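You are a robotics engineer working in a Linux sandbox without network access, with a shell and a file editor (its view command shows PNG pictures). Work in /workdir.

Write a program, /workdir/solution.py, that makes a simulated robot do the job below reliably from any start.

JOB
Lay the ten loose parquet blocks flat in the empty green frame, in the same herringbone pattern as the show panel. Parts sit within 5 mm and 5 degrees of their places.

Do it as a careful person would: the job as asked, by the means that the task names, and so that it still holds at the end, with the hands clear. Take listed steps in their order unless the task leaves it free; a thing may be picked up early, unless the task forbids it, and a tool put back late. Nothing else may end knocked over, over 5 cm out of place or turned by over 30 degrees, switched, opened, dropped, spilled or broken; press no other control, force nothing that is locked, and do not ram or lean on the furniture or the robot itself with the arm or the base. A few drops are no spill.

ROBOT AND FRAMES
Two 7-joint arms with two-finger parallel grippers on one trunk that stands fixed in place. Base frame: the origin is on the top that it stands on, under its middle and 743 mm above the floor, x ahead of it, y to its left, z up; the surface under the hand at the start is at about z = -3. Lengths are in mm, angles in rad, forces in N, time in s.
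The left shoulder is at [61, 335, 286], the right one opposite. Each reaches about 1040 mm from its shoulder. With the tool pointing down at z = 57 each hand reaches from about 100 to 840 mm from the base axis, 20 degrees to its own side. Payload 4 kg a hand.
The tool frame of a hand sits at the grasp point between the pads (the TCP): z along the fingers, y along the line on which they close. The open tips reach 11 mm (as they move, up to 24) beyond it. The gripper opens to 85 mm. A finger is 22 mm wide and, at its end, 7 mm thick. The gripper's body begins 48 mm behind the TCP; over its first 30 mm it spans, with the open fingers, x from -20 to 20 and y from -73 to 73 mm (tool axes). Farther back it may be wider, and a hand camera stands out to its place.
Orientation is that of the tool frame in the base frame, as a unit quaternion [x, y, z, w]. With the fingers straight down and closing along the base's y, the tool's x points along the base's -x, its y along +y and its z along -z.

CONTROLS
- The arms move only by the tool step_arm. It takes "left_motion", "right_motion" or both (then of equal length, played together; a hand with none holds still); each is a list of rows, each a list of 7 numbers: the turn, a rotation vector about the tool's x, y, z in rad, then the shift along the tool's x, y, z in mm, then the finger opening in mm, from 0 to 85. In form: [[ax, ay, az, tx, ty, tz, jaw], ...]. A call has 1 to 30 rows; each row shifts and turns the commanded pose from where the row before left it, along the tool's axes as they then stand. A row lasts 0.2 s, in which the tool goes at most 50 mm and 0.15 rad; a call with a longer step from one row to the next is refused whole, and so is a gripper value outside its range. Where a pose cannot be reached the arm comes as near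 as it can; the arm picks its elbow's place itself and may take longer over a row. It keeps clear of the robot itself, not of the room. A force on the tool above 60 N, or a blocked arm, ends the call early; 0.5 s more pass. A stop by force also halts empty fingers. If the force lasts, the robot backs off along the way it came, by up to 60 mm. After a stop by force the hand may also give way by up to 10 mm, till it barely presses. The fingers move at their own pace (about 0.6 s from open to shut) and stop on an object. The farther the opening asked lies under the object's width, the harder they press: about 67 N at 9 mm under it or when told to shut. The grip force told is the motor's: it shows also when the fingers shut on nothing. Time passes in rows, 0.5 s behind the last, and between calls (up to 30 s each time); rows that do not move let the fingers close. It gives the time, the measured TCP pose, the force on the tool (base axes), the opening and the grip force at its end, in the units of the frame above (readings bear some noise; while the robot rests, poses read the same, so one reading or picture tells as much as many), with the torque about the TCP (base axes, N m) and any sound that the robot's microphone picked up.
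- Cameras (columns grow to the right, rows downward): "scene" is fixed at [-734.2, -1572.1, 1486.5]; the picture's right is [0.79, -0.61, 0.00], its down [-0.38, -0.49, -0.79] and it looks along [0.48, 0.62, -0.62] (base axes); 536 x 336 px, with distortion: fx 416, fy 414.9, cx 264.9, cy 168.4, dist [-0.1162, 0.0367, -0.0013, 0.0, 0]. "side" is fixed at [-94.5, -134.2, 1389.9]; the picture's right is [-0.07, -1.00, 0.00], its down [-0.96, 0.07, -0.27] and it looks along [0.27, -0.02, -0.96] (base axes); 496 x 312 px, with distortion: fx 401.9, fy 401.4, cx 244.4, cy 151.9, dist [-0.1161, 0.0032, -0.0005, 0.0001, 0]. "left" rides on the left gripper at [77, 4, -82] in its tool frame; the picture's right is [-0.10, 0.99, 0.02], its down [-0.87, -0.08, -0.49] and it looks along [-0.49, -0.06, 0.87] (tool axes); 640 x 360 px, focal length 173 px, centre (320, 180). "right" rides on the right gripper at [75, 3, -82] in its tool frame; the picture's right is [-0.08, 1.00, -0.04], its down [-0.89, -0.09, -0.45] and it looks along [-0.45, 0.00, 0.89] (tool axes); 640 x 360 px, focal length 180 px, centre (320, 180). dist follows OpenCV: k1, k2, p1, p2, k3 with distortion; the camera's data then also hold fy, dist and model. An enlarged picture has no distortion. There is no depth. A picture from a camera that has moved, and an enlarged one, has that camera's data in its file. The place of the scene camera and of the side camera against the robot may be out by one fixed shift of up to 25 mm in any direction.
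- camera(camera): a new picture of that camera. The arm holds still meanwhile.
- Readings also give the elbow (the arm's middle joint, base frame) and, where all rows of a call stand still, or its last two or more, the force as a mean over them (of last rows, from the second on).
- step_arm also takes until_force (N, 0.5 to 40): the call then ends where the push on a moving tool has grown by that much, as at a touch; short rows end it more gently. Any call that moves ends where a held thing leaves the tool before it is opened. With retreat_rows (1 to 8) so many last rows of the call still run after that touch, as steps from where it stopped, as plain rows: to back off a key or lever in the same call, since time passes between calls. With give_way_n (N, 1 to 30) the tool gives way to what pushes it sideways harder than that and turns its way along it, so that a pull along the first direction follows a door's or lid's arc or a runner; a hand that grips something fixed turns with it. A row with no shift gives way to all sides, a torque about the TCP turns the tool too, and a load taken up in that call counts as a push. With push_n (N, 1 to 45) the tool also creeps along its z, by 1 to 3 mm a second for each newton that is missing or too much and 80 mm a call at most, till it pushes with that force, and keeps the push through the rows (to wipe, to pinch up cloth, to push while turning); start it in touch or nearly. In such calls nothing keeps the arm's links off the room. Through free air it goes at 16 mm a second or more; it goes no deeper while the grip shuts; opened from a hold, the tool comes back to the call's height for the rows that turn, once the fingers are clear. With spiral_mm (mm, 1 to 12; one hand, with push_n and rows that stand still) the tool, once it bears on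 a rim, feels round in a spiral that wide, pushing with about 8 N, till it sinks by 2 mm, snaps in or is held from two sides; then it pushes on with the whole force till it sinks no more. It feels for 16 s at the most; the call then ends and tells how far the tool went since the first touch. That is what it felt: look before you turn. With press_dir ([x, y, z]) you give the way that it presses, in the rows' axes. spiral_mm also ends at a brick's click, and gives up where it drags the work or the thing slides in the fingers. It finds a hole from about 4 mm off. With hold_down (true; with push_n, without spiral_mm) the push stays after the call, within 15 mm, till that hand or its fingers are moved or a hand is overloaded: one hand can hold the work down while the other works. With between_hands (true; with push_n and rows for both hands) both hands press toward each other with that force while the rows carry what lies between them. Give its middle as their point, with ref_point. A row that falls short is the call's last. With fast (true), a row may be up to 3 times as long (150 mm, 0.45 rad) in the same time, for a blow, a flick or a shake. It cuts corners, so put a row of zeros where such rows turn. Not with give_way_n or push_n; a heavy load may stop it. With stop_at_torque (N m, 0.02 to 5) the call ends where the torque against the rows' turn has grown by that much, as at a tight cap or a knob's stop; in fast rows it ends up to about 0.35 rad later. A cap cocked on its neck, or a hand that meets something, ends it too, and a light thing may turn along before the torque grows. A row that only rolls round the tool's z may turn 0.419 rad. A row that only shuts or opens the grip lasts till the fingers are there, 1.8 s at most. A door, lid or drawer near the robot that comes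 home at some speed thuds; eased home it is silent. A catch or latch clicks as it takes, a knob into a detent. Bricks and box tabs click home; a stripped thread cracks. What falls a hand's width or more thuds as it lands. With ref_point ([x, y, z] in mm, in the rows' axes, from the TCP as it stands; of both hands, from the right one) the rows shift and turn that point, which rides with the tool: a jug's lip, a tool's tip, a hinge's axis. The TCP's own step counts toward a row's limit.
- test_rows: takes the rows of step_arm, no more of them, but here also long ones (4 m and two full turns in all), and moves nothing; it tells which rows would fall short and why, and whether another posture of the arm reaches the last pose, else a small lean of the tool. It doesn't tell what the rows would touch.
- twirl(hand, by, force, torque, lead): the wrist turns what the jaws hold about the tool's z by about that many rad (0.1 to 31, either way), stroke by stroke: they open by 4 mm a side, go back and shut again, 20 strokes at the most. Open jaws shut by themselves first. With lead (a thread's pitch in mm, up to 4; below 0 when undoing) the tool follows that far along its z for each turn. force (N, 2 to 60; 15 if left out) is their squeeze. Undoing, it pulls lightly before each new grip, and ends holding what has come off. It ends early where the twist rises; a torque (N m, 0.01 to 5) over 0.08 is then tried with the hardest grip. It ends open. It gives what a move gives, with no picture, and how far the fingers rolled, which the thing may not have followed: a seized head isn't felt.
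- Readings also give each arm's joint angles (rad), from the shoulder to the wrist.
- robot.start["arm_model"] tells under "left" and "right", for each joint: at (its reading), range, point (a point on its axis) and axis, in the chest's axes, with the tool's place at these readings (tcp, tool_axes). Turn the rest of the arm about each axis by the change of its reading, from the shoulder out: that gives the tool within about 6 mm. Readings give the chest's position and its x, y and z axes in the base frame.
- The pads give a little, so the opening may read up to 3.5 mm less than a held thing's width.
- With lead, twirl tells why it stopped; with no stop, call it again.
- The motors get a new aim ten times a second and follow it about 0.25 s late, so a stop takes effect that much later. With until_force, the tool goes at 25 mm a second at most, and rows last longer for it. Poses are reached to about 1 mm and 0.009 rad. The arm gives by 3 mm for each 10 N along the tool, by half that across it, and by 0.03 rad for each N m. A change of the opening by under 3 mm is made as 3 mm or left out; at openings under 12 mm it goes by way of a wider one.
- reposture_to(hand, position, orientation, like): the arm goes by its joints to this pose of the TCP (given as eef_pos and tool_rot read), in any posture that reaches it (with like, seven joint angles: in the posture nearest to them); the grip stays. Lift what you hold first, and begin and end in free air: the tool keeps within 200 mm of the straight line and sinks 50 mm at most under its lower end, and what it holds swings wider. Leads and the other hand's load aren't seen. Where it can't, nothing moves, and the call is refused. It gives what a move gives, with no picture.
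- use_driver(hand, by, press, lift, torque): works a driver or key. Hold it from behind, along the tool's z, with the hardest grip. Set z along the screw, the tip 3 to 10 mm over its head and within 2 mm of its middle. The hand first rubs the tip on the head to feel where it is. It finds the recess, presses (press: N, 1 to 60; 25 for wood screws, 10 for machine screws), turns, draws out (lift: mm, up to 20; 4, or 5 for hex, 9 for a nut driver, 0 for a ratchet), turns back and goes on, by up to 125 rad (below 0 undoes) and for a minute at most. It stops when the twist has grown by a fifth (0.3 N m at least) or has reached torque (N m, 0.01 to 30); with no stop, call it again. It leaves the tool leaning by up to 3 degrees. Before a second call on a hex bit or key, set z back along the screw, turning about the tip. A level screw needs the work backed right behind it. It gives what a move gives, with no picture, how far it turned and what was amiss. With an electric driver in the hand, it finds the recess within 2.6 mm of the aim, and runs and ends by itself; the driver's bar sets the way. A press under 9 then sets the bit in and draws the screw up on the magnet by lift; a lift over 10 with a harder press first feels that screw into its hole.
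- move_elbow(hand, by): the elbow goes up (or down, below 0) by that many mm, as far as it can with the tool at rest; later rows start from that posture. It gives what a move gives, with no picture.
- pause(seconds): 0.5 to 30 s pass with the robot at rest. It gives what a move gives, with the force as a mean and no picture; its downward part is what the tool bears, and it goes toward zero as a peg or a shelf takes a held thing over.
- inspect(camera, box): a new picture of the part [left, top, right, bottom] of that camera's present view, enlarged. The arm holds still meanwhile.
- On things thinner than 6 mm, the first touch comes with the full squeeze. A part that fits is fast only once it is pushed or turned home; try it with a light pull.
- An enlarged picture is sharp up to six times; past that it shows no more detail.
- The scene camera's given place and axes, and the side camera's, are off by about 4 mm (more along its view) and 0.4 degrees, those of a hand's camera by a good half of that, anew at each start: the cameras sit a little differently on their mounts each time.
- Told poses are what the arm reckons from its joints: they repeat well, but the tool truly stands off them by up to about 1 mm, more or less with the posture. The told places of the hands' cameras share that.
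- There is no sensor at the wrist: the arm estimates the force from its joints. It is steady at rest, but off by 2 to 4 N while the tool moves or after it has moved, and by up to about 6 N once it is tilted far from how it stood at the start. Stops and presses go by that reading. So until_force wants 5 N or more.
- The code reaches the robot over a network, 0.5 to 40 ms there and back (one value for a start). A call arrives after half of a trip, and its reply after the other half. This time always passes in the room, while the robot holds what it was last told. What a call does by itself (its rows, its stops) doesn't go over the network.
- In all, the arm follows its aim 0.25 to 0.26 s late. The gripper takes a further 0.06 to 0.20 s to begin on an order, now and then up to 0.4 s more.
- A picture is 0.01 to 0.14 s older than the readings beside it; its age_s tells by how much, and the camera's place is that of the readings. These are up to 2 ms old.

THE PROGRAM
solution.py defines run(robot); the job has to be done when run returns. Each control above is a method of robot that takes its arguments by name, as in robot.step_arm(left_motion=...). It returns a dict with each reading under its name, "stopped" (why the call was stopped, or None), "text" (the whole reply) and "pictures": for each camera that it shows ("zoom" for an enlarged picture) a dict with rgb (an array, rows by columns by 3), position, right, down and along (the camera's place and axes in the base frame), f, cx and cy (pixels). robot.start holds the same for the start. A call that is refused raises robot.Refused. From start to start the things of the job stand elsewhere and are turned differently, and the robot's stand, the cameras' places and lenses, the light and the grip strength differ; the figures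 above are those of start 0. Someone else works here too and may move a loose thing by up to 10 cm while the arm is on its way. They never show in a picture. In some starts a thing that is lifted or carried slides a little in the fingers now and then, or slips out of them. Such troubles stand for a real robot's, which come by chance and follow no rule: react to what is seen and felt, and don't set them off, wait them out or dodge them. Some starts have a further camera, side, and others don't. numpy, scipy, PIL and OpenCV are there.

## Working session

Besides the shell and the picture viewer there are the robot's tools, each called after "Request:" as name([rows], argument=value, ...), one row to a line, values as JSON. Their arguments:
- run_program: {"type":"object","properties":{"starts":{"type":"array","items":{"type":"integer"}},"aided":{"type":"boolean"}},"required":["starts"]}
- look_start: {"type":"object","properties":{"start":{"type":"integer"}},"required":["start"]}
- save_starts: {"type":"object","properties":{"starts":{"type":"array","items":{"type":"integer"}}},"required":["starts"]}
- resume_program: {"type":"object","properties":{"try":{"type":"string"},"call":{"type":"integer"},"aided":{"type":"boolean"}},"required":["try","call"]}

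Start 0 reads:
time: 0.0
left_eef_pos: [450.0, 95.0, 278.5]
left_tool_rot: [0.0, 1.0, 0.0, 0.0]
left_force: [0.0, 0.0, 0.0]
left_wrist_torque: [0.0, 0.0, 0.0]
left_opening: 85.1
left_grip_force: 0.0
left_joint angles: [0.173, 0.433, -0.555, 1.47, 0.232, 1.306, 2.393]
left_elbow: [232.1, 306.0, 669.1]
right_eef_pos: [473.4, -266.7, 256.2]
right_tool_rot: [0.0, 1.0, 0.0, 0.001]
right_force: [0.0, 0.0, 0.0]
right_wrist_torque: [0.0, 0.0, 0.0]
right_opening: 85.1
right_grip_force: 0.0
right_joint angles: [-0.639, 0.668, -1.347, 1.63, 0.663, 1.384, 2.349]
right_elbow: [259.2, -490.9, 619.9]
chest position: [-0.0, 0.1, 285.6]
chest axes: [[1.0, -0.0002, 0.0], [0.0002, 1.0, 0.0], [0.0, 0.0, 1.0]]
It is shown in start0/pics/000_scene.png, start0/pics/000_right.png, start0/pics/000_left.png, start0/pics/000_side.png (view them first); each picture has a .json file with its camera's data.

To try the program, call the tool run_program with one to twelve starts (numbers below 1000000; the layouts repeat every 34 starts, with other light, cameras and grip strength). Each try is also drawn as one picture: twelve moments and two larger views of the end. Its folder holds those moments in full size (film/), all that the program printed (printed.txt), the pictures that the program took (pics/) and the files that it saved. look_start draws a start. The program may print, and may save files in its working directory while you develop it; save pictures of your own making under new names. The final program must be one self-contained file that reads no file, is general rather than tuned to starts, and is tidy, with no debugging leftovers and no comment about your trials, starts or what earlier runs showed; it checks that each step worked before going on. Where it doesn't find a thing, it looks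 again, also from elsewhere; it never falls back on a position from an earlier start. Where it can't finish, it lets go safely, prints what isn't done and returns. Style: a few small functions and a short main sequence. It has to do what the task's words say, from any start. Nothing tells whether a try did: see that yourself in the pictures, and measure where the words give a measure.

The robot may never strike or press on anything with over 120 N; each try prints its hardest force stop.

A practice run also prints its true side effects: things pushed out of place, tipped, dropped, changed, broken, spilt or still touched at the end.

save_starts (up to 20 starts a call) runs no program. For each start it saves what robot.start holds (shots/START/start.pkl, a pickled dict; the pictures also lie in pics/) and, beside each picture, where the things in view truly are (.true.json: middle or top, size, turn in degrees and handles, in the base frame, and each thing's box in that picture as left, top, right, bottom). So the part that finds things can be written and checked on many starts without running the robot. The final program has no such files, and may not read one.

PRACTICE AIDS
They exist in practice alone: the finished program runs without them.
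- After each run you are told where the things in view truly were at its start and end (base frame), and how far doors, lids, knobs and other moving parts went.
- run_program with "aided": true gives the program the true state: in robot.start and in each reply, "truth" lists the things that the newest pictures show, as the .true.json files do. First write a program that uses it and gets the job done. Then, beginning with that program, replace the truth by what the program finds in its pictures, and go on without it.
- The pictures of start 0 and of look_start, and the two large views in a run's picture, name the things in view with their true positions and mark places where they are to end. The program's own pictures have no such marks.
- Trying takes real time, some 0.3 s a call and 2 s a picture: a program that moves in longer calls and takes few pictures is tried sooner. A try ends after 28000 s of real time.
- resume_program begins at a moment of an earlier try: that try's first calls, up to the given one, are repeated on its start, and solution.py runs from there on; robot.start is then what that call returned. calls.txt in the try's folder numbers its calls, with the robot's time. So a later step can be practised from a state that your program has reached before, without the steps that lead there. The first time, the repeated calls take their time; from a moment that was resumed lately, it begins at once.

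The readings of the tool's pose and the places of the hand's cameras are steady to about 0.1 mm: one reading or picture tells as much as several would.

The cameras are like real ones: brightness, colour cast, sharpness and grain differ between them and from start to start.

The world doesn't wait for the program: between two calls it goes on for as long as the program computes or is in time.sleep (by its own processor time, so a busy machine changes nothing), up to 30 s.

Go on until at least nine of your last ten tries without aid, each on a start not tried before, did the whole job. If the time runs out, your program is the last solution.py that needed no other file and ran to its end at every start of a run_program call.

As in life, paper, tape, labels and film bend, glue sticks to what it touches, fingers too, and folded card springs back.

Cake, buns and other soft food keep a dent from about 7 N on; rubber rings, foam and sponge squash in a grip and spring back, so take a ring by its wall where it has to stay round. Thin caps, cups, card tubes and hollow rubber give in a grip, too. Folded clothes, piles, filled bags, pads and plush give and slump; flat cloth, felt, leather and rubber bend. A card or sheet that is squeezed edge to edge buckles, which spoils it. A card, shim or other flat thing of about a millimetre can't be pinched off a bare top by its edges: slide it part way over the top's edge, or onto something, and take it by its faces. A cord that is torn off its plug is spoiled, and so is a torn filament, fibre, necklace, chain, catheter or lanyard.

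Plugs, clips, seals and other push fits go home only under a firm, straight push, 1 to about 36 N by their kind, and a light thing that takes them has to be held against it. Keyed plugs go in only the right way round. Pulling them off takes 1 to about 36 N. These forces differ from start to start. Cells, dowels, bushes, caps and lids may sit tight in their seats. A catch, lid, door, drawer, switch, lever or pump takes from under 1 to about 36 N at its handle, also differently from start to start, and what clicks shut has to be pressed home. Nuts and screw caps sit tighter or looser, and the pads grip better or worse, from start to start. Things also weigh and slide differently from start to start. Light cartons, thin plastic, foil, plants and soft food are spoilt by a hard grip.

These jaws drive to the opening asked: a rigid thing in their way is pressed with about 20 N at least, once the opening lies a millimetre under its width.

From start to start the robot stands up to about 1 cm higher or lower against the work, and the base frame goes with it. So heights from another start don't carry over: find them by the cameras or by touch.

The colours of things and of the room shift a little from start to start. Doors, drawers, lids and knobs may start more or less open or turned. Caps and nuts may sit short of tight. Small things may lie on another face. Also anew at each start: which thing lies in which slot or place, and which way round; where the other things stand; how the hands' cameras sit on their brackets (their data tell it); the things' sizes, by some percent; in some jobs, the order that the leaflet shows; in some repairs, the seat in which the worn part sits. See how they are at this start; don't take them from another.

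```bash
cd /workdir; ls -laR . | head -50; for f in start0/pics/*.json; do echo $f; cat $f; echo; done; nproc; free -g; python3 -c "import cv2, scipy, numpy; print(cv2.__version__, scipy.__version__, numpy.__version__)"
```

```text
.:
total 16
drwxr-xr-x  4 agent agent 4096 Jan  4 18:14 .
drwxr-xr-x 22 root  root  4096 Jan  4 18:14 ..
drwxr-xr-x  2 agent agent 4096 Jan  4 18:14 pics
drwxr-xr-x  3 agent agent 4096 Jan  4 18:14 start0

./pics:
total 8
drwxr-xr-x 2 agent agent 4096 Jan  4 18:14 .
drwxr-xr-x 4 agent agent 4096 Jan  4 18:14 ..

./start0:
total 12
drwxr-xr-x 3 agent agent 4096 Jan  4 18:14 .
drwxr-xr-x 4 agent agent 4096 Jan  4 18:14 ..
drwxr-xr-x 2 agent agent 4096 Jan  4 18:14 pics

./start0/pics:
total 1228
drwxr-xr-x 2 agent agent   4096 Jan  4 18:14 .
drwxr-xr-x 3 agent agent   4096 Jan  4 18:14 ..
-rw-r--r-- 1 agent agent    195 Jan  1  1970 000_left.json
-rw-r--r-- 1 agent agent 374898 Jan  1  1970 000_left.png
-rw-r--r-- 1 agent agent    196 Jan  1  1970 000_right.json
-rw-r--r-- 1 agent agent 320554 Jan  1  1970 000_right.png
-rw-r--r-- 1 agent agent    275 Jan  1  1970 000_scene.json
-rw-r--r-- 1 agent agent 280052 Jan  1  1970 000_scene.png
-rw-r--r-- 1 agent agent    276 Jan  1  1970 000_side.json
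-rw-r--r-- 1 agent agent 247550 Jan  1  1970 000_side.png
start0/pics/000_left.json
{"position": [373.3, 99.4, 360.8], "right": [0.0999, 0.9949, -0.0156], "down": [0.867, -0.0794, 0.4919], "along": [0.4881, -0.0627, -0.8706], "f": 172.6, "cx": 320.0, "cy": 180.0, "age_s": 0.043}
start0/pics/000_right.json
{"position": [398.4, -264.0, 337.9], "right": [0.0816, 0.9956, 0.0459], "down": [0.8871, -0.0935, 0.4519], "along": [0.4542, 0.0039, -0.8909], "f": 180.4, "cx": 320.0, "cy": 180.0, "age_s": 0.047}
start0/pics/000_scene.json
{"position": [-734.2, -1572.1, 1486.5], "right": [0.7889, -0.6145, 0.0], "down": [-0.3781, -0.4854, -0.7883], "along": [0.4844, 0.6219, -0.6153], "f": 416.0, "cx": 264.9, "cy": 168.4, "fy": 414.9, "dist": [-0.1162, 0.0367, -0.0013, 0.0, 0], "model": "radial", "age_s": 0.059}
start0/pics/000_side.json
{"position": [-94.5, -134.2, 1389.9], "right": [-0.0701, -0.9975, 0.0], "down": [-0.9597, 0.0675, -0.2726], "along": [0.272, -0.0191, -0.9621], "f": 401.9, "cx": 244.4, "cy": 151.9, "fy": 401.4, "dist": [-0.1161, 0.0032, -0.0005, 0.0001, 0], "model": "radial", "age_s": 0.087}
2
               total        used        free      shared  buff/cache   available
Mem:               3           0           3           0           0           3
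Swap:              0           0           0
4.12.0 1.16.1 2.3.5
```

View /workdir/start0/pics/000_scene.png

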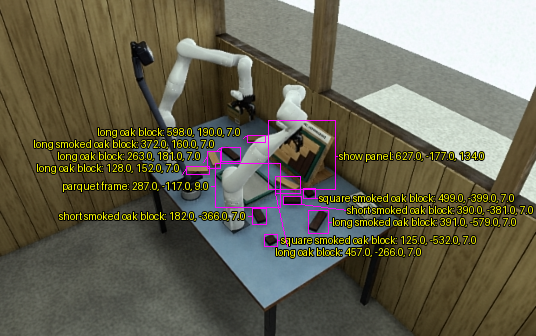

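View /workdir/start0/pics/000_side.png

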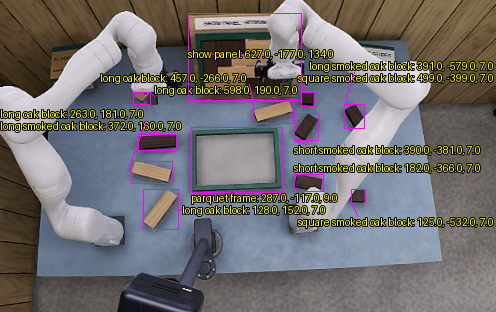

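View /workdir/start0/pics/000_left.png

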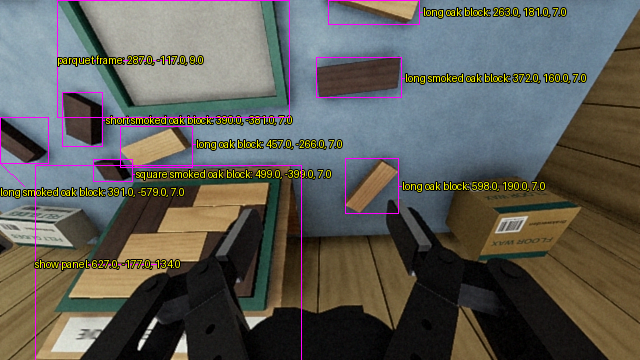

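View /workdir/start0/pics/000_right.png

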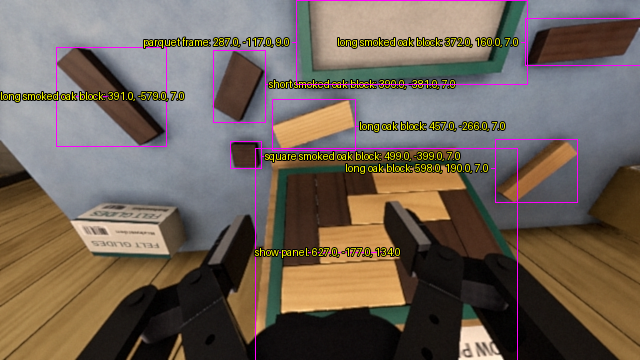

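Request:
save_starts(starts=[0,1,2,3,4,5,6,7,8,9,10,11,12,13,14,15,16,17,18,19])

```text
shots/0: start.pkl, pics/000_scene.true.json, pics/000_right.true.json, pics/000_left.true.json, pics/000_side.true.json
shots/1: start.pkl, pics/000_scene.true.json, pics/000_right.true.json, pics/000_left.true.json, pics/000_side.true.json
shots/2: start.pkl, pics/000_scene.true.json, pics/000_right.true.json, pics/000_left.true.json, pics/000_side.true.json
shots/3: start.pkl, pics/000_scene.true.json, pics/000_right.true.json, pics/000_left.true.json, pics/000_side.true.json
shots/4: start.pkl, pics/000_scene.true.json, pics/000_right.true.json, pics/000_left.true.json, pics/000_side.true.json
shots/5: start.pkl, pics/000_scene.true.json, pics/000_right.true.json, pics/000_left.true.json, pics/000_side.true.json
shots/6: start.pkl, pics/000_scene.true.json, pics/000_right.true.json, pics/000_left.true.json, pics/000_side.true.json
shots/7: start.pkl, pics/000_scene.true.json, pics/000_right.true.json, pics/000_left.true.json, pics/000_side.true.json
shots/8: start.pkl, pics/000_scene.true.json, pics/000_right.true.json, pics/000_left.true.json, pics/000_side.true.json
shots/9: start.pkl, pics/000_scene.true.json, pics/000_right.true.json, pics/000_left.true.json, pics/000_side.true.json
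shots/10: start.pkl, pics/000_scene.true.json, pics/000_right.true.json, pics/000_left.true.json, pics/000_side.true.json
shots/11: start.pkl, pics/000_scene.true.json, pics/000_right.true.json, pics/000_left.true.json, pics/000_side.true.json
shots/12: start.pkl, pics/000_scene.true.json, pics/000_right.true.json, pics/000_left.true.json, pics/000_side.true.json
shots/13: start.pkl, pics/000_scene.true.json, pics/000_right.true.json, pics/000_left.true.json, pics/000_side.true.json
shots/14: start.pkl, pics/000_scene.true.json, pics/000_right.true.json, pics/000_left.true.json, pics/000_side.true.json
shots/15: start.pkl, pics/000_scene.true.json, pics/000_right.true.json, pics/000_left.true.json, pics/000_side.true.json
shots/16: start.pkl, pics/000_scene.true.json, pics/000_right.true.json, pics/000_left.true.json, pics/000_side.true.json
shots/17: start.pkl, pics/000_scene.true.json, pics/000_right.true.json, pics/000_left.true.json, pics/000_side.true.json
shots/18: start.pkl, pics/000_scene.true.json, pics/000_right.true.json, pics/000_left.true.json, pics/000_side.true.json
shots/19: start.pkl, pics/000_scene.true.json, pics/000_right.true.json, pics/000_left.true.json, pics/000_side.true.json
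```

Request:
save_starts(starts=[20,21,22,23,24,25,26,27,28,29,30,31,32,33,34,35,36,37,38,39])

```text
shots/20: start.pkl, pics/000_scene.true.json, pics/000_right.true.json, pics/000_left.true.json, pics/000_side.true.json
shots/21: start.pkl, pics/000_scene.true.json, pics/000_right.true.json, pics/000_left.true.json, pics/000_side.true.json
shots/22: start.pkl, pics/000_scene.true.json, pics/000_right.true.json, pics/000_left.true.json, pics/000_side.true.json
shots/23: start.pkl, pics/000_scene.true.json, pics/000_right.true.json, pics/000_left.true.json, pics/000_side.true.json
shots/24: start.pkl, pics/000_scene.true.json, pics/000_right.true.json, pics/000_left.true.json, pics/000_side.true.json
shots/25: start.pkl, pics/000_scene.true.json, pics/000_right.true.json, pics/000_left.true.json, pics/000_side.true.json
shots/26: start.pkl, pics/000_scene.true.json, pics/000_right.true.json, pics/000_left.true.json, pics/000_side.true.json
shots/27: start.pkl, pics/000_scene.true.json, pics/000_right.true.json, pics/000_left.true.json, pics/000_side.true.json
shots/28: start.pkl, pics/000_scene.true.json, pics/000_right.true.json, pics/000_left.true.json, pics/000_side.true.json
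shots/29: start.pkl, pics/000_scene.true.json, pics/000_right.true.json, pics/000_left.true.json, pics/000_side.true.json
shots/30: start.pkl, pics/000_scene.true.json, pics/000_right.true.json, pics/000_left.true.json, pics/000_side.true.json
shots/31: start.pkl, pics/000_scene.true.json, pics/000_right.true.json, pics/000_left.true.json, pics/000_side.true.json
shots/32: start.pkl, pics/000_scene.true.json, pics/000_right.true.json, pics/000_left.true.json, pics/000_side.true.json
shots/33: start.pkl, pics/000_scene.true.json, pics/000_right.true.json, pics/000_left.true.json, pics/000_side.true.json
shots/34: start.pkl, pics/000_scene.true.json, pics/000_right.true.json, pics/000_left.true.json, pics/000_side.true.json
shots/35: start.pkl, pics/000_scene.true.json, pics/000_right.true.json, pics/000_left.true.json, pics/000_side.true.json
shots/36: start.pkl, pics/000_scene.true.json, pics/000_right.true.json, pics/000_left.true.json, pics/000_side.true.json
shots/37: start.pkl, pics/000_scene.true.json, pics/000_right.true.json, pics/000_left.true.json, pics/000_side.true.json
shots/38: start.pkl, pics/000_scene.true.json, pics/000_right.true.json, pics/000_left.true.json, pics/000_side.true.json
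shots/39: start.pkl, pics/000_scene.true.json, pics/000_right.true.json, pics/000_left.true.json, pics/000_side.true.json
```

```bash
cd /workdir; ls shots/0 shots/0/pics; cat shots/0/pics/000_side.true.json; echo; cat shots/0/pics/000_scene.true.json; echo; python3 -c "
import pickle
s=pickle.load(open('shots/0/start.pkl','rb'))
for k,v in s.items():
    if k=='pictures':
        for c,p in v.items(): print(c,{a:(b if a!='rgb' else b.shape) for a,b in p.items()})
    else: print(k,repr(v))
"
```

```text
shots/0:
pics
start.pkl

shots/0/pics:
000_left.json
000_left.png
000_left.true.json
000_right.json
000_right.png
000_right.true.json
000_scene.json
000_scene.png
000_scene.true.json
000_side.json
000_side.png
000_side.true.json
{"time_s": 0.0, "things": [{"name": "long smoked oak block", "centre": [372.0, 160.0, 7.0], "size": [137.0, 45.0, 21.0], "yaw": 90.0, "tilt": 0, "foot_top_z": [-3.0, 18.0], "box": [138, 134, 176, 150]}, {"name": "long oak block", "centre": [128.0, 152.0, 7.0], "size": [137.0, 45.0, 21.0], "yaw": -39.0, "tilt": 0, "foot_top_z": [-3.0, 18.0], "box": [143, 189, 178, 229]}, {"name": "long oak block", "centre": [263.0, 181.0, 7.0], "size": [137.0, 45.0, 21.0], "yaw": 72.0, "tilt": 0, "foot_top_z": [-3.0, 18.0], "box": [131, 161, 172, 183]}, {"name": "short smoked oak block", "centre": [182.0, -366.0, 7.0], "size": [91.0, 45.0, 21.0], "yaw": 74.0, "tilt": 0, "foot_top_z": [-3.0, 18.0], "box": [294, 174, 323, 191]}, {"name": "long oak block", "centre": [598.0, 190.0, 7.0], "size": [137.0, 45.0, 21.0], "yaw": 143.0, "tilt": 0, "foot_top_z": [-3.0, 18.0], "box": [133, 92, 150, 104]}, {"name": "square smoked oak block", "centre": [125.0, -532.0, 7.0], "size": [45.0, 45.0, 21.0], "yaw": 175.0, "tilt": 0, "foot_top_z": [-3.0, 18.0], "box": [351, 189, 365,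 203]}, {"name": "square smoked oak block", "centre": [499.0, -399.0, 7.0], "size": [45.0, 45.0, 21.0], "yaw": -97.0, "tilt": 0, "foot_top_z": [-3.0, 18.0], "box": [301, 92, 314, 106]}, {"name": "short smoked oak block", "centre": [390.0, -381.0, 7.0], "size": [91.0, 45.0, 21.0], "yaw": -38.0, "tilt": 0, "foot_top_z": [-3.0, 18.0], "box": [294, 113, 318, 140]}, {"name": "long oak block", "centre": [457.0, -266.0, 7.0], "size": [137.0, 45.0, 21.0], "yaw": 103.0, "tilt": 0, "foot_top_z": [-3.0, 18.0], "box": [253, 101, 293, 123]}, {"name": "long smoked oak block", "centre": [391.0, -579.0, 7.0], "size": [137.0, 45.0, 21.0], "yaw": -157.0, "tilt": 0, "foot_top_z": [-3.0, 18.0], "box": [344, 104, 364, 128]}, {"name": "show panel", "centre": [627.0, -177.0, 134.0], "size": [368.0, 215.0, 275.0], "yaw": -93.0, "tilt": 0, "foot_top_z": [-3.0, 272.0], "box": [188, 13, 301, 100]}, {"name": "parquet frame", "centre": [287.0, -117.0, 9.0], "size": [311.0, 219.0, 25.0], "yaw": -92.0, "tilt": 0, "foot_top_z": [-3.0, 22.0], "box": [191, 127, 282, 192]}]}
{"time_s": 0.0, "things": [{"name": "long smoked oak block", "centre": [372.0, 160.0, 7.0], "size": [137.0, 45.0, 21.0], "yaw": 90.0, "tilt": 0, "foot_top_z": [-3.0, 18.0], "box": [221, 147, 240, 161]}, {"name": "long oak block", "centre": [128.0, 152.0, 7.0], "size": [137.0, 45.0, 21.0], "yaw": -39.0, "tilt": 0, "foot_top_z": [-3.0, 18.0], "box": [186, 166, 209, 174]}, {"name": "long oak block", "centre": [263.0, 181.0, 7.0], "size": [137.0, 45.0, 21.0], "yaw": 72.0, "tilt": 0, "foot_top_z": [-3.0, 18.0], "box": [207, 151, 220, 168]}, {"name": "short smoked oak block", "centre": [182.0, -366.0, 7.0], "size": [91.0, 45.0, 21.0], "yaw": 74.0, "tilt": 0, "foot_top_z": [-3.0, 18.0], "box": [252, 208, 266, 224]}, {"name": "long oak block",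 "centre": [598.0, 190.0, 7.0], "size": [137.0, 45.0, 21.0], "yaw": 143.0, "tilt": 0, "foot_top_z": [-3.0, 18.0], "box": [247, 135, 265, 142]}, {"name": "square smoked oak block", "centre": [125.0, -532.0, 7.0], "size": [45.0, 45.0, 21.0], "yaw": 175.0, "tilt": 0, "foot_top_z": [-3.0, 18.0], "box": [264, 234, 277, 246]}, {"name": "square smoked oak block", "centre": [499.0, -399.0, 7.0], "size": [45.0, 45.0, 21.0], "yaw": -97.0, "tilt": 0, "foot_top_z": [-3.0, 18.0], "box": [303, 188, 315, 198]}, {"name": "short smoked oak block", "centre": [390.0, -381.0, 7.0], "size": [91.0, 45.0, 21.0], "yaw": -38.0, "tilt": 0, "foot_top_z": [-3.0, 18.0], "box": [283, 196, 301, 204]}, {"name": "long oak block", "centre": [457.0, -266.0, 7.0], "size": [137.0, 45.0, 21.0], "yaw": 103.0, "tilt": 0, "foot_top_z": [-3.0, 18.0], "box": [275, 176, 300, 193]}, {"name": "long smoked oak block", "centre": [391.0, -579.0, 7.0], "size": [137.0, 45.0, 21.0], "yaw": -157.0, "tilt": 0, "foot_top_z": [-3.0, 18.0], "box": [308, 210, 328, 233]}, {"name": "show panel", "centre": [627.0, -177.0, 134.0], "size": [368.0, 215.0, 275.0], "yaw": -93.0, "tilt": 0, "foot_top_z": [-3.0, 272.0], "box": [268, 120, 335, 189]}, {"name": "parquet frame", "centre": [287.0, -117.0, 9.0], "size": [311.0, 219.0, 25.0], "yaw": -92.0, "tilt": 0, "foot_top_z": [-3.0, 22.0], "box": [215, 163, 280, 207]}]}
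stopped None
text 'time: 0.0\nleft_eef_pos: [450.0, 95.0, 278.5]\nleft_tool_rot: [0.0, 1.0, 0.0, 0.0]\nleft_force: [0.0, 0.0, 0.0]\nleft_wrist_torque: [0.0, 0.0, 0.0]\nleft_opening: 85.1\nleft_grip_force: 0.0\nleft_joint angles: [0.173, 0.433, -0.555, 1.47, 0.232, 1.306, 2.393]\nleft_elbow: [232.1, 306.0, 669.1]\nright_eef_pos: [473.4, -266.7, 256.2]\nright_tool_rot: [0.0, 1.0, 0.0, 0.001]\nright_force: [0.0, 0.0, 0.0]\nright_wrist_torque: [0.0, 0.0, 0.0]\nright_opening: 85.1\nright_grip_force: 0.0\nright_joint angles: [-0.639, 0.668, -1.347, 1.63, 0.663, 1.384, 2.349]\nright_elbow: [259.2, -490.9, 619.9]\nchest position: [-0.0, 0.1, 285.6]\nchest axes: [[1.0, -0.0002, 0.0], [0.0002, 1.0, 0.0], [0.0, 0.0, 1.0]]'
time 0.0
left_eef_pos [450.0, 95.0, 278.5]
left_tool_rot [0.0, 1.0, 0.0, 0.0]
left_force [0.0, 0.0, 0.0]
left_wrist_torque [0.0, 0.0, 0.0]
left_opening 85.1
left_grip_force 0.0
left_joint angles [0.173, 0.433, -0.555, 1.47, 0.232, 1.306, 2.393]
left_elbow [232.1, 306.0, 669.1]
right_eef_pos [473.4, -266.7, 256.2]
right_tool_rot [0.0, 1.0, 0.0, 0.001]
right_force [0.0, 0.0, 0.0]
right_wrist_torque [0.0, 0.0, 0.0]
right_opening 85.1
right_grip_force 0.0
right_joint angles [-0.639, 0.668, -1.347, 1.63, 0.663, 1.384, 2.349]
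right_elbow [259.2, -490.9, 619.9]
chest position [-0.0, 0.1, 285.6]
chest axes [[1.0, -0.0002, 0.0], [0.0002, 1.0, 0.0], [0.0, 0.0, 1.0]]
scene {'position': array([ -734.2, -1572.1,  1486.5]), 'right': array([ 0.7889, -0.6145,  0.    ]), 'down': array([-0.3781, -0.4854, -0.7883]), 'along': array([ 0.4844,  0.6219, -0.6153]), 'f': 416.0, 'cx': 264.9, 'cy': 168.4, 'fy': 414.9, 'dist': array([-0.1162,  0.0367, -0.0013,  0.    ,  0.    ]), 'model': 'radial', 'age_s': 0.059, 'rgb': (336, 536, 3)}
right {'position': array([ 398.4, -264. ,  337.9]), 'right': array([0.0816, 0.9956, 0.0459]), 'down': array([ 0.8871, -0.0935,  0.4519]), 'along': array([ 0.4542,  0.0039, -0.8909]), 'f': 180.4, 'cx': 320.0, 'cy': 180.0, 'age_s': 0.047, 'rgb': (360, 640, 3)}
left {'position': array([373.3,  99.4, 360.8]), 'right': array([ 0.0999,  0.9949, -0.0156]), 'down': array([ 0.867 , -0.0794,  0.4919]), 'along': array([ 0.4881, -0.0627, -0.8706]), 'f': 172.6, 'cx': 320.0, 'cy': 180.0, 'age_s': 0.043, 'rgb': (360, 640, 3)}
side {'position': array([ -94.5, -134.2, 1389.9]), 'right': array([-0.0701, -0.9975,  0.    ]), 'down': array([-0.9597,  0.0675, -0.2726]), 'along': array([ 0.272 , -0.0191, -0.9621]), 'f': 401.9, 'cx': 244.4, 'cy': 151.9, 'fy': 401.4, 'dist': array([-1.161e-01,  3.200e-03, -5.000e-04,  1.000e-04,  0.000e+00]), 'model': 'radial', 'age_s': 0.087, 'rgb': (312, 496, 3)}
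arm_model {'left': {'at': [0.17331, 0.43267, -0.55501, 1.46974, 0.23126, 1.30481, 2.39372], 'range': [[-3.05433, 3.05433], [-2.19911, 2.19911], [-3.05433, 3.05433], [0.03491, 2.53073], [-3.05433, 3.05433], [-2.04204, 2.04204], [-3.05433, 3.05433]], 'point': [[60.0, 330.0, -128.3], [60.9, 335.3, 0.0], [148.9, 326.4, 191.0], [231.9, 306.3, 383.4], [375.4, 164.8, 330.0], [450.2, 95.1, 302.2], [450.1, 95.0, 134.7]], 'axis': [[0.0, 0.0, -1.0], [0.1725, 0.985, 0.0], [0.413, -0.0723, 0.9078], [0.6179, 0.7546, -0.221], [0.7074, -0.6562, -0.2629], [0.6801, 0.7331, 0.0002], [0.0001, 0.0002, -1.0]], 'slides': [False, False, False, False, False, False, False], 'tcp': [450.1, 95.0, -7.3], 'tool_axes': [[-1.0, 0.0, -0.0001], [0.0, 1.0, 0.0002], [0.0001, 0.0002, -1.0]]}, 'right': {'at': [-0.63897, 0.66864, -1.34687, 1.63049, 0.66357, 1.3844, 2.34921], 'range': [[-3.05433, 3.05433], [-2.19911, 2.19911], [-3.05433, 3.05433], [0.03491, 2.53073], [-3.05433, 3.05433], [-2.04204, 2.04204], [-3.05433, 3.05433]], 'point': [[60.0, -330.0, -128.3], [56.8, -334.3, 0.0], [157.7, -417.2, 165.1], [259.3, -490.9, 334.1], [400.1, -341.0, 299.5], [473.1, -266.8, 280.0], [473.2, -266.7, 112.6]], 'axis': [[0.0, 0.0, 1.0], [0.5963, 0.8027, 0.0], [-0.4976, 0.3696, -0.7847], [-0.4818, 0.6345, 0.6044], [-0.6903, -0.6997, 0.1842], [-0.712, 0.7022, -0.0012], [-0.0017, 0.0, 1.0]], 'slides': [False, False, False, False, False, False, False], 'tcp': [473.5, -266.7, -29.5], 'tool_axes': [[-1.0, 0.0001, -0.0017], [0.0001, 1.0, 0.0], [0.0017, 0.0, -1.0]]}}
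```

```bash
cd /workdir; cat > tr.py <<'E'
import json,glob,pickle
def truth(s):
    T={}
    for f in glob.glob(f'/workdir/shots/{s}/pics/*.true.json'):
        for t in json.load(open(f))['things']:
            T[(t['name'],tuple(t['centre']))]=t
    return list(T.values())
def start(s): return pickle.load(open(f'/workdir/shots/{s}/start.pkl','rb'))
E
python3 -c "
from tr import *
for s in range(40):
    T=truth(s); st=start(s)
    print('==',s,len(T),st['left_eef_pos'],st['right_eef_pos'],st['left_tool_rot'],st['right_tool_rot'],{c:(p['rgb'].shape[:2],p['f'],p['position'].round().tolist()) for c,p in st['pictures'].items() if c in('scene','side')})
    for t in sorted(T,key=lambda t:t['name']):
        print('   ',t['name'],t['centre'],t['size'],t['yaw'],t['tilt'],t['foot_top_z'],[k for k in t if k not in ('name','centre','size','yaw','tilt','foot_top_z','box')] or '')
" > truths.txt; head -130 truths.txt
```

```text
== 0 12 [450.0, 95.0, 278.5] [473.4, -266.7, 256.2] [0.0, 1.0, 0.0, 0.0] [0.0, 1.0, 0.0, 0.001] {'scene': ((336, 536), 416.0, [-734.0, -1572.0, 1486.0]), 'side': ((312, 496), 401.9, [-94.0, -134.0, 1390.0])}
    long oak block [128.0, 152.0, 7.0] [137.0, 45.0, 21.0] -39.0 0 [-3.0, 18.0] 
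    long oak block [263.0, 181.0, 7.0] [137.0, 45.0, 21.0] 72.0 0 [-3.0, 18.0] 
    long oak block [598.0, 190.0, 7.0] [137.0, 45.0, 21.0] 143.0 0 [-3.0, 18.0] 
    long oak block [457.0, -266.0, 7.0] [137.0, 45.0, 21.0] 103.0 0 [-3.0, 18.0] 
    long smoked oak block [372.0, 160.0, 7.0] [137.0, 45.0, 21.0] 90.0 0 [-3.0, 18.0] 
    long smoked oak block [391.0, -579.0, 7.0] [137.0, 45.0, 21.0] -157.0 0 [-3.0, 18.0] 
    parquet frame [287.0, -117.0, 9.0] [311.0, 219.0, 25.0] -92.0 0 [-3.0, 22.0] 
    short smoked oak block [182.0, -366.0, 7.0] [91.0, 45.0, 21.0] 74.0 0 [-3.0, 18.0] 
    short smoked oak block [390.0, -381.0, 7.0] [91.0, 45.0, 21.0] -38.0 0 [-3.0, 18.0] 
    show panel [627.0, -177.0, 134.0] [368.0, 215.0, 275.0] -93.0 0 [-3.0, 272.0] 
    square smoked oak block [125.0, -532.0, 7.0] [45.0, 45.0, 21.0] 175.0 0 [-3.0, 18.0] 
    square smoked oak block [499.0, -399.0, 7.0] [45.0, 45.0, 21.0] -97.0 0 [-3.0, 18.0] 
== 1 12 [448.9, 99.0, 263.4] [463.4, -284.0, 326.0] [0.0, 1.0, 0.0, 0.0] [0.001, 1.0, 0.001, 0.001] {'scene': ((336, 536), 344.4, [520.0, 744.0, 664.0]), 'side': ((312, 496), 386.2, [-446.0, -892.0, 1504.0])}
    long oak block [201.0, -459.0, 9.0] [149.0, 49.0, 23.0] 2.0 0 [-2.0, 21.0] 
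    long oak block [613.0, 282.0, 9.0] [149.0, 49.0, 23.0] 67.0 0 [-2.0, 21.0] 
    long oak block [296.0, -373.0, 9.0] [149.0, 49.0, 23.0] 16.0 0 [-2.0, 21.0] 
    long oak block [56.0, 185.0, 9.0] [149.0, 49.0, 23.0] 25.0 0 [-2.0, 21.0] 
    long smoked oak block [535.0, -345.0, 9.0] [149.0, 49.0, 23.0] -20.0 0 [-2.0, 21.0] 
    long smoked oak block [233.0, 308.0, 9.0] [149.0, 49.0, 23.0] -105.0 0 [-2.0, 21.0] 
    parquet frame [307.0, -16.0, 11.0] [338.0, 238.0, 27.0] -93.0 0 [-2.0, 25.0] 
    short smoked oak block [398.0, 284.0, 9.0] [99.0, 49.0, 23.0] -129.0 0 [-2.0, 21.0] 
    short smoked oak block [379.0, -257.0, 9.0] [99.0, 49.0, 23.0] 110.0 0 [-2.0, 21.0] 
    show panel [627.0, -25.0, 139.0] [379.0, 221.0, 283.0] -92.0 0 [-2.0, 280.0] 
    square smoked oak block [212.0, -244.0, 9.0] [49.0, 49.0, 23.0] 47.0 0 [-2.0, 21.0] 
    square smoked oak block [126.0, -223.0, 9.0] [49.0, 49.0, 23.0] 147.0 0 [-2.0, 21.0] 
== 2 12 [494.9, 223.5, 262.5] [419.6, -188.0, 325.9] [0.001, 1.0, -0.001, 0.001] [0.0, 1.0, 0.001, 0.0] {'scene': ((336, 536), 424.4, [-235.0, 892.0, 960.0]), 'side': ((312, 496), 380.7, [78.0, 865.0, 433.0])}
    long oak block [536.0, -259.0, 5.0] [134.0, 44.0, 21.0] -68.0 0 [-5.0, 15.0] 
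    long oak block [292.0, 315.0, 5.0] [134.0, 44.0, 21.0] -101.0 0 [-5.0, 15.0] 
    long oak block [380.0, -356.0, 5.0] [134.0, 44.0, 21.0] 94.0 0 [-5.0, 15.0] 
    long oak block [54.0, -101.0, 5.0] [134.0, 44.0, 21.0] 176.0 0 [-5.0, 15.0] 
    long smoked oak block [537.0, 333.0, 5.0] [134.0, 44.0, 21.0] 101.0 0 [-5.0, 15.0] 
    long smoked oak block [362.0, 361.0, 5.0] [134.0, 44.0, 21.0] -100.0 0 [-5.0, 15.0] 
    parquet frame [327.0, 43.0, 7.0] [304.0, 214.0, 24.0] -86.0 0 [-5.0, 19.0] 
    short smoked oak block [384.0, -497.0, 5.0] [89.0, 44.0, 21.0] 139.0 0 [-5.0, 15.0] 
    short smoked oak block [194.0, 292.0, 5.0] [89.0, 44.0, 21.0] 13.0 0 [-5.0, 15.0] 
    show panel [596.0, 45.0, 128.0] [359.0, 209.0, 268.0] -94.0 0 [-5.0, 262.0] 
    square smoked oak block [437.0, -200.0, 5.0] [44.0, 44.0, 21.0] -106.0 0 [-5.0, 15.0] 
    square smoked oak block [174.0, -214.0, 5.0] [44.0, 44.0, 21.0] 135.0 0 [-5.0, 15.0] 
== 3 12 [444.6, 116.1, 296.1] [495.5, -223.8, 247.5] [0.0, 1.0, 0.001, -0.001] [0.001, 1.0, 0.0, 0.001] {'scene': ((336, 536), 366.2, [1152.0, 276.0, 804.0]), 'side': ((312, 496), 255.0, [375.0, 12.0, 1116.0])}
    long oak block [115.0, -14.0, 3.0] [137.0, 45.0, 21.0] 105.0 0 [-7.0, 14.0] 
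    long oak block [733.0, -34.0, 3.0] [137.0, 45.0, 21.0] 178.0 0 [-7.0, 14.0] 
    long oak block [741.0, -100.0, 3.0] [137.0, 45.0, 21.0] 179.0 0 [-7.0, 14.0] 
    long oak block [781.0, -218.0, 3.0] [137.0, 45.0, 21.0] 87.0 0 [-7.0, 14.0] 
    long smoked oak block [186.0, 282.0, 3.0] [137.0, 45.0, 21.0] -106.0 0 [-7.0, 14.0] 
    long smoked oak block [742.0, 98.0, 3.0] [137.0, 45.0, 21.0] -93.0 0 [-7.0, 14.0] 
    parquet frame [455.0, 7.0, 5.0] [310.0, 218.0, 25.0] 173.0 0 [-7.0, 18.0] 
    short smoked oak block [327.0, 241.0, 3.0] [91.0, 45.0, 21.0] 121.0 0 [-7.0, 14.0] 
    short smoked oak block [225.0, 17.0, 3.0] [91.0, 45.0, 21.0] -22.0 0 [-7.0, 14.0] 
    show panel [472.0, -267.0, 132.0] [373.0, 218.0, 279.0] 169.0 0 [-7.0, 272.0] 
    square smoked oak block [199.0, 124.0, 3.0] [45.0, 45.0, 21.0] 166.0 0 [-7.0, 14.0] 
    square smoked oak block [228.0, -221.0, 3.0] [45.0, 45.0, 21.0] -30.0 0 [-7.0, 14.0] 
== 4 13 [462.2, 557.3, 245.2] [450.9, 88.5, 255.1] [0.0, 1.0, 0.0, 0.0] [-0.001, 1.0, 0.001, 0.0] {'scene': ((336, 536), 384.1, [-281.0, -430.0, 725.0]), 'side': ((312, 496), 351.5, [-71.0, 250.0, 1122.0])}
    long oak block [4.0, 453.0, 5.0] [143.0, 47.0, 22.0] 45.0 0 [-6.0, 16.0] 
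    long oak block [142.0, 560.0, 5.0] [143.0, 47.0, 22.0] -61.0 0 [-6.0, 16.0] 
    long oak block [153.0, -118.0, 5.0] [143.0, 47.0, 22.0] -82.0 0 [-6.0, 16.0] 
    long oak block [385.0, 610.0, 5.0] [143.0, 47.0, 22.0] -111.0 0 [-6.0, 16.0] 
    long smoked oak block [244.0, 583.0, 5.0] [143.0, 47.0, 22.0] 110.0 0 [-6.0, 16.0] 
    long smoked oak block [421.0, -104.0, 5.0] [143.0, 47.0, 22.0] 82.0 0 [-6.0, 16.0] 
    parquet frame [277.0, 254.0, 7.0] [323.0, 228.0, 26.0] -84.0 0 [-6.0, 20.0] 
    short smoked oak block [237.0, -39.0, 5.0] [95.0, 47.0, 22.0] -96.0 0 [-6.0, 16.0] 
    short smoked oak block [550.0, -67.0, 5.0] [95.0, 47.0, 22.0] -48.0 0 [-6.0, 16.0] 
    show panel [579.0, 271.0, 133.0] [370.0, 216.0, 277.0] -91.0 0 [-6.0, 271.0] 
    square smoked oak block [355.0, 46.0, 5.0] [47.0, 47.0, 22.0] -50.0 0 [-6.0, 16.0] 
    square smoked oak block [90.0, 100.0, 5.0] [47.0, 47.0, 22.0] -73.0 0 [-6.0, 16.0] 
    wax carton [578.0, 884.0, 58.0] [131.0, 131.0, 127.0] -80.0 0 [-6.0, 121.0] 
== 5 12 [461.1, 616.6, 240.1] [372.1, 55.7, 260.9] [0.001, 1.0, 0.001, 0.0] [0.0, 1.0, 0.0, 0.001] {'scene': ((336, 536), 361.8, [1039.0, 728.0, 708.0]), 'side': ((312, 496), 390.1, [360.0, 679.0, 1466.0])}
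    long oak block [301.0, -211.0, 2.0] [148.0, 49.0, 23.0] -17.0 0 [-9.0, 13.0] 
    long oak block [304.0, 448.0, 2.0] [148.0, 49.0, 23.0] 69.0 0 [-9.0, 13.0] 
    long oak block [545.0, 356.0, 2.0] [148.0, 49.0, 23.0] 134.0 0 [-9.0, 13.0] 
    long oak block [650.0, 424.0, 2.0] [148.0, 49.0, 23.0] -100.0 0 [-9.0, 13.0] 
    long smoked oak block [220.0, -65.0, 2.0] [148.0, 49.0, 23.0] -154.0 0 [-9.0, 13.0] 
    long smoked oak block [561.0, 547.0, 2.0] [148.0, 49.0, 23.0] -122.0 0 [-9.0, 13.0] 
    parquet frame [380.0, 180.0, 4.0] [335.0, 236.0, 27.0] -139.0 0 [-9.0, 18.0] 
    short smoked oak block [139.0, 46.0, 2.0] [98.0, 49.0, 23.0] 84.0 0 [-9.0, 13.0] 
    short smoked oak block [-57.0, 94.0, 2.0] [98.0, 49.0, 23.0] 54.0 0 [-9.0, 13.0] 
    show panel [601.0, -72.0, 132.0] [379.0, 221.0, 283.0] -139.0 0 [-9.0, 274.0] 
    square smoked oak block [100.0, -116.0, 2.0] [49.0, 49.0, 23.0] -178.0 0 [-9.0, 13.0] 
    square smoked oak block [341.0, -67.0, 2.0] [49.0, 49.0, 23.0] -113.0 0 [-9.0, 13.0] 
== 6 12 [406.1, 214.7, 310.7] [438.1, -139.0, 255.4] [0.003, 1.0, 0.0, 0.001] [0.0, 1.0, 0.0, 0.0] {'scene': ((336, 536), 379.0, [462.0, 910.0, 1110.0]), 'side': ((312, 496), 306.3, [24.0, 28.0, 1087.0])}
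    long oak block [213.0, 446.0, 11.0] [154.0, 51.0, 24.0] -97.0 0 [-1.0, 23.0] 
    long oak block [226.0, -356.0, 11.0] [154.0, 51.0, 24.0] -157.0 0 [-1.0, 23.0] 
    long oak block [383.0, 356.0, 11.0] [154.0, 51.0, 24.0] -89.0 0 [-1.0, 23.0] 
    long oak block [244.0, -243.0, 11.0] [154.0, 51.0, 24.0] 0.0 0 [-1.0, 23.0] 
    long smoked oak block [529.0, 337.0, 11.0] [154.0, 51.0, 24.0] -66.0 0 [-1.0, 23.0] 
    long smoked oak block [538.0, -197.0, 11.0] [154.0, 51.0, 24.0] 13.0 0 [-1.0, 23.0] 
    parquet frame [300.0, 106.0, 13.0] [350.0, 246.0, 28.0] -93.0 0 [-1.0, 27.0] 
    short smoked oak block [207.0, -133.0, 11.0] [103.0, 51.0, 24.0] 89.0 0 [-1.0, 23.0] 
    short smoked oak block [287.0, 399.0, 11.0] [103.0, 51.0, 24.0] -108.0 0 [-1.0, 23.0] 
    show panel [635.0, 59.0, 128.0] [347.0, 202.0, 259.0] -89.0 0 [-1.0, 258.0] 
    square smoked oak block [79.0, -229.0, 11.0] [51.0, 51.0, 24.0] 60.0 0 [-1.0, 23.0] 
    square smoked oak block [96.0, -126.0, 11.0] [51.0, 51.0, 24.0] -26.0 0 [-1.0, 23.0] 
== 7 12 [479.4, 256.7, 317.2] [444.1, -117.5, 254.1] [0.0, 1.0, 0.0, 0.001] [0.0, 1.0, 0.0, 0.001] {'scene': ((336, 536), 432.9, [-559.0, -1042.0, 1210.0]), 'side': ((312, 496), 338.4, [-52.0, -16.0, 1036.0])}
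    long oak block [446.0, -311.0, 10.0] [154.0, 51.0, 24.0] -78.0 0 [-1.0, 22.0] 
    long oak block [220.0, 262.0, 10.0] [154.0, 51.0, 24.0] 82.0 0 [-1.0, 22.0] 
    long oak block [412.0, 289.0, 10.0] [154.0, 51.0, 24.0] -94.0 0 [-1.0, 22.0] 
    long oak block [596.0, 282.0, 10.0] [154.0, 51.0, 24.0] -116.0 0 [-1.0, 22.0] 
    long smoked oak block [360.0, -280.0, 10.0] [154.0, 51.0, 24.0] -82.0 0 [-1.0, 22.0] 
    long smoked oak block [88.0, 169.0, 10.0] [154.0, 51.0, 24.0] -56.0 0 [-1.0, 22.0] 
    parquet frame [289.0, -8.0, 13.0] [349.0, 246.0, 28.0] -91.0 0 [-1.0, 26.0] 
    short smoked oak block [284.0, -397.0, 10.0] [102.0, 51.0, 24.0] -142.0 0 [-1.0, 22.0] 
    short smoked oak block [257.0, -245.0, 10.0] [102.0, 51.0, 24.0] 161.0 0 [-1.0, 22.0] 
    show panel [624.0, -14.0, 127.0] [344.0, 201.0, 257.0] -91.0 0 [-1.0, 256.0] 
    square smoked oak block [-9.0, -199.0, 10.0] [51.0, 51.0, 24.0] -153.0 0 [-1.0, 22.0] 
    square smoked oak block [568.0, -238.0, 10.0] [51.0, 51.0, 24.0] 36.0 0 [-1.0, 22.0] 
== 8 12 [367.7, 508.8, 342.0] [371.6, 61.2, 328.8] [-0.001, 1.0, 0.0, 0.0] [0.001, 1.0, 0.001, 0.002] {'scene': ((336, 536), 351.3, [700.0, 629.0, 924.0]), 'side': ((312, 496), 311.9, [44.0, 688.0, 922.0])}
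    long oak block [554.0, -41.0, 11.0] [154.0, 51.0, 24.0] 4.0 0 [-1.0, 23.0] 
    long oak block [276.0, 508.0, 11.0] [154.0, 51.0, 24.0] -76.0 0 [-1.0, 23.0] 
    long oak block [362.0, 477.0, 11.0] [154.0, 51.0, 24.0] -89.0 0 [-1.0, 23.0] 
    long oak block [487.0, 483.0, 11.0] [154.0, 51.0, 24.0] -6.0 0 [-1.0, 23.0] 
    long smoked oak block [348.0, -77.0, 11.0] [154.0, 51.0, 24.0] -97.0 0 [-1.0, 23.0] 
    long smoked oak block [163.0, 530.0, 11.0] [154.0, 51.0, 24.0] -43.0 0 [-1.0, 23.0] 
    parquet frame [296.0, 201.0, 13.0] [349.0, 245.0, 28.0] -89.0 0 [-1.0, 27.0] 
    short smoked oak block [186.0, -212.0, 11.0] [102.0, 51.0, 24.0] 62.0 0 [-1.0, 23.0] 
    short smoked oak block [271.0, -74.0, 11.0] [102.0, 51.0, 24.0] -87.0 0 [-1.0, 23.0] 
    show panel [631.0, 206.0, 138.0] [372.0, 217.0, 278.0] -89.0 0 [-1.0, 277.0] 
    square smoked oak block [76.0, 117.0, 11.0] [51.0, 51.0, 24.0] 163.0 0 [-1.0, 23.0] 
    square smoked oak block [435.0, -240.0, 11.0] [51.0, 51.0, 24.0] -150.0 0 [-1.0, 23.0] 
== 9 12 [506.2, 197.8, 235.4] [431.0, -161.1, 278.4] [0.0, 1.0, -0.001, 0.001] [0.0, 1.0, 0.0, 0.0] {'scene': ((336, 536), 407.9, [-565.0, -1173.0, 1147.0]), 'side': ((312, 496), 394.0, [-81.0, 52.0, 1124.0])}
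    long oak block [84.0, 155.0, 2.0] [146.0, 48.0, 22.0] -179.0 0 [-9.0, 14.0] 
    long oak block [59.0, -209.0, 2.0] [146.0, 48.0, 22.0] -2.0 0 [-9.0, 14.0] 
    long oak block [404.0, 434.0, 2.0] [146.0, 48.0, 22.0] 51.0 0 [-9.0, 14.0] 
    long oak block [439.0, -189.0, 2.0] [146.0, 48.0, 22.0] 5.0 0 [-9.0, 14.0] 
    long smoked oak block [500.0, 301.0, 2.0] [146.0, 48.0, 22.0] -174.0 0 [-9.0, 14.0] 
    long smoked oak block [392.0, -330.0, 2.0] [146.0, 48.0, 22.0] -66.0 0 [-9.0, 14.0] 
    parquet frame [315.0, 12.0, 4.0] [332.0, 234.0, 27.0] -87.0 0 [-9.0, 18.0] 
    short smoked oak block [196.0, 366.0, 2.0] [97.0, 48.0, 22.0] 50.0 0 [-9.0, 14.0] 
    short smoked oak block [637.0, -234.0, 2.0] [97.0, 48.0, 22.0] 158.0 0 [-9.0, 14.0] 
    show panel [573.0, 46.0, 123.0] [352.0, 205.0, 263.0] -85.0 0 [-9.0, 254.0] 
    square smoked oak block [276.0, -318.0, 2.0] [48.0, 48.0, 22.0] 63.0 0 [-9.0, 14.0] 
```

```bash
cd /workdir; mkdir -p v; python3 -c "
from tr import *
import numpy as np, cv2
for k in range(4):
    ims=[]
    for s in range(k*9,k*9+9):
        im=start(s)['pictures']['side']['rgb'][:,:,::-1].copy()
        im=cv2.resize(im,(560,352))
        cv2.putText(im,str(s),(5,25),0,0.9,(0,255,255),2)
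        ims.append(im)
    cv2.imwrite(f'v/side{k}.png',np.vstack([np.hstack(ims[i*3:i*3+3]) for i in range(3)]))
"
```

```text
(no output)
```

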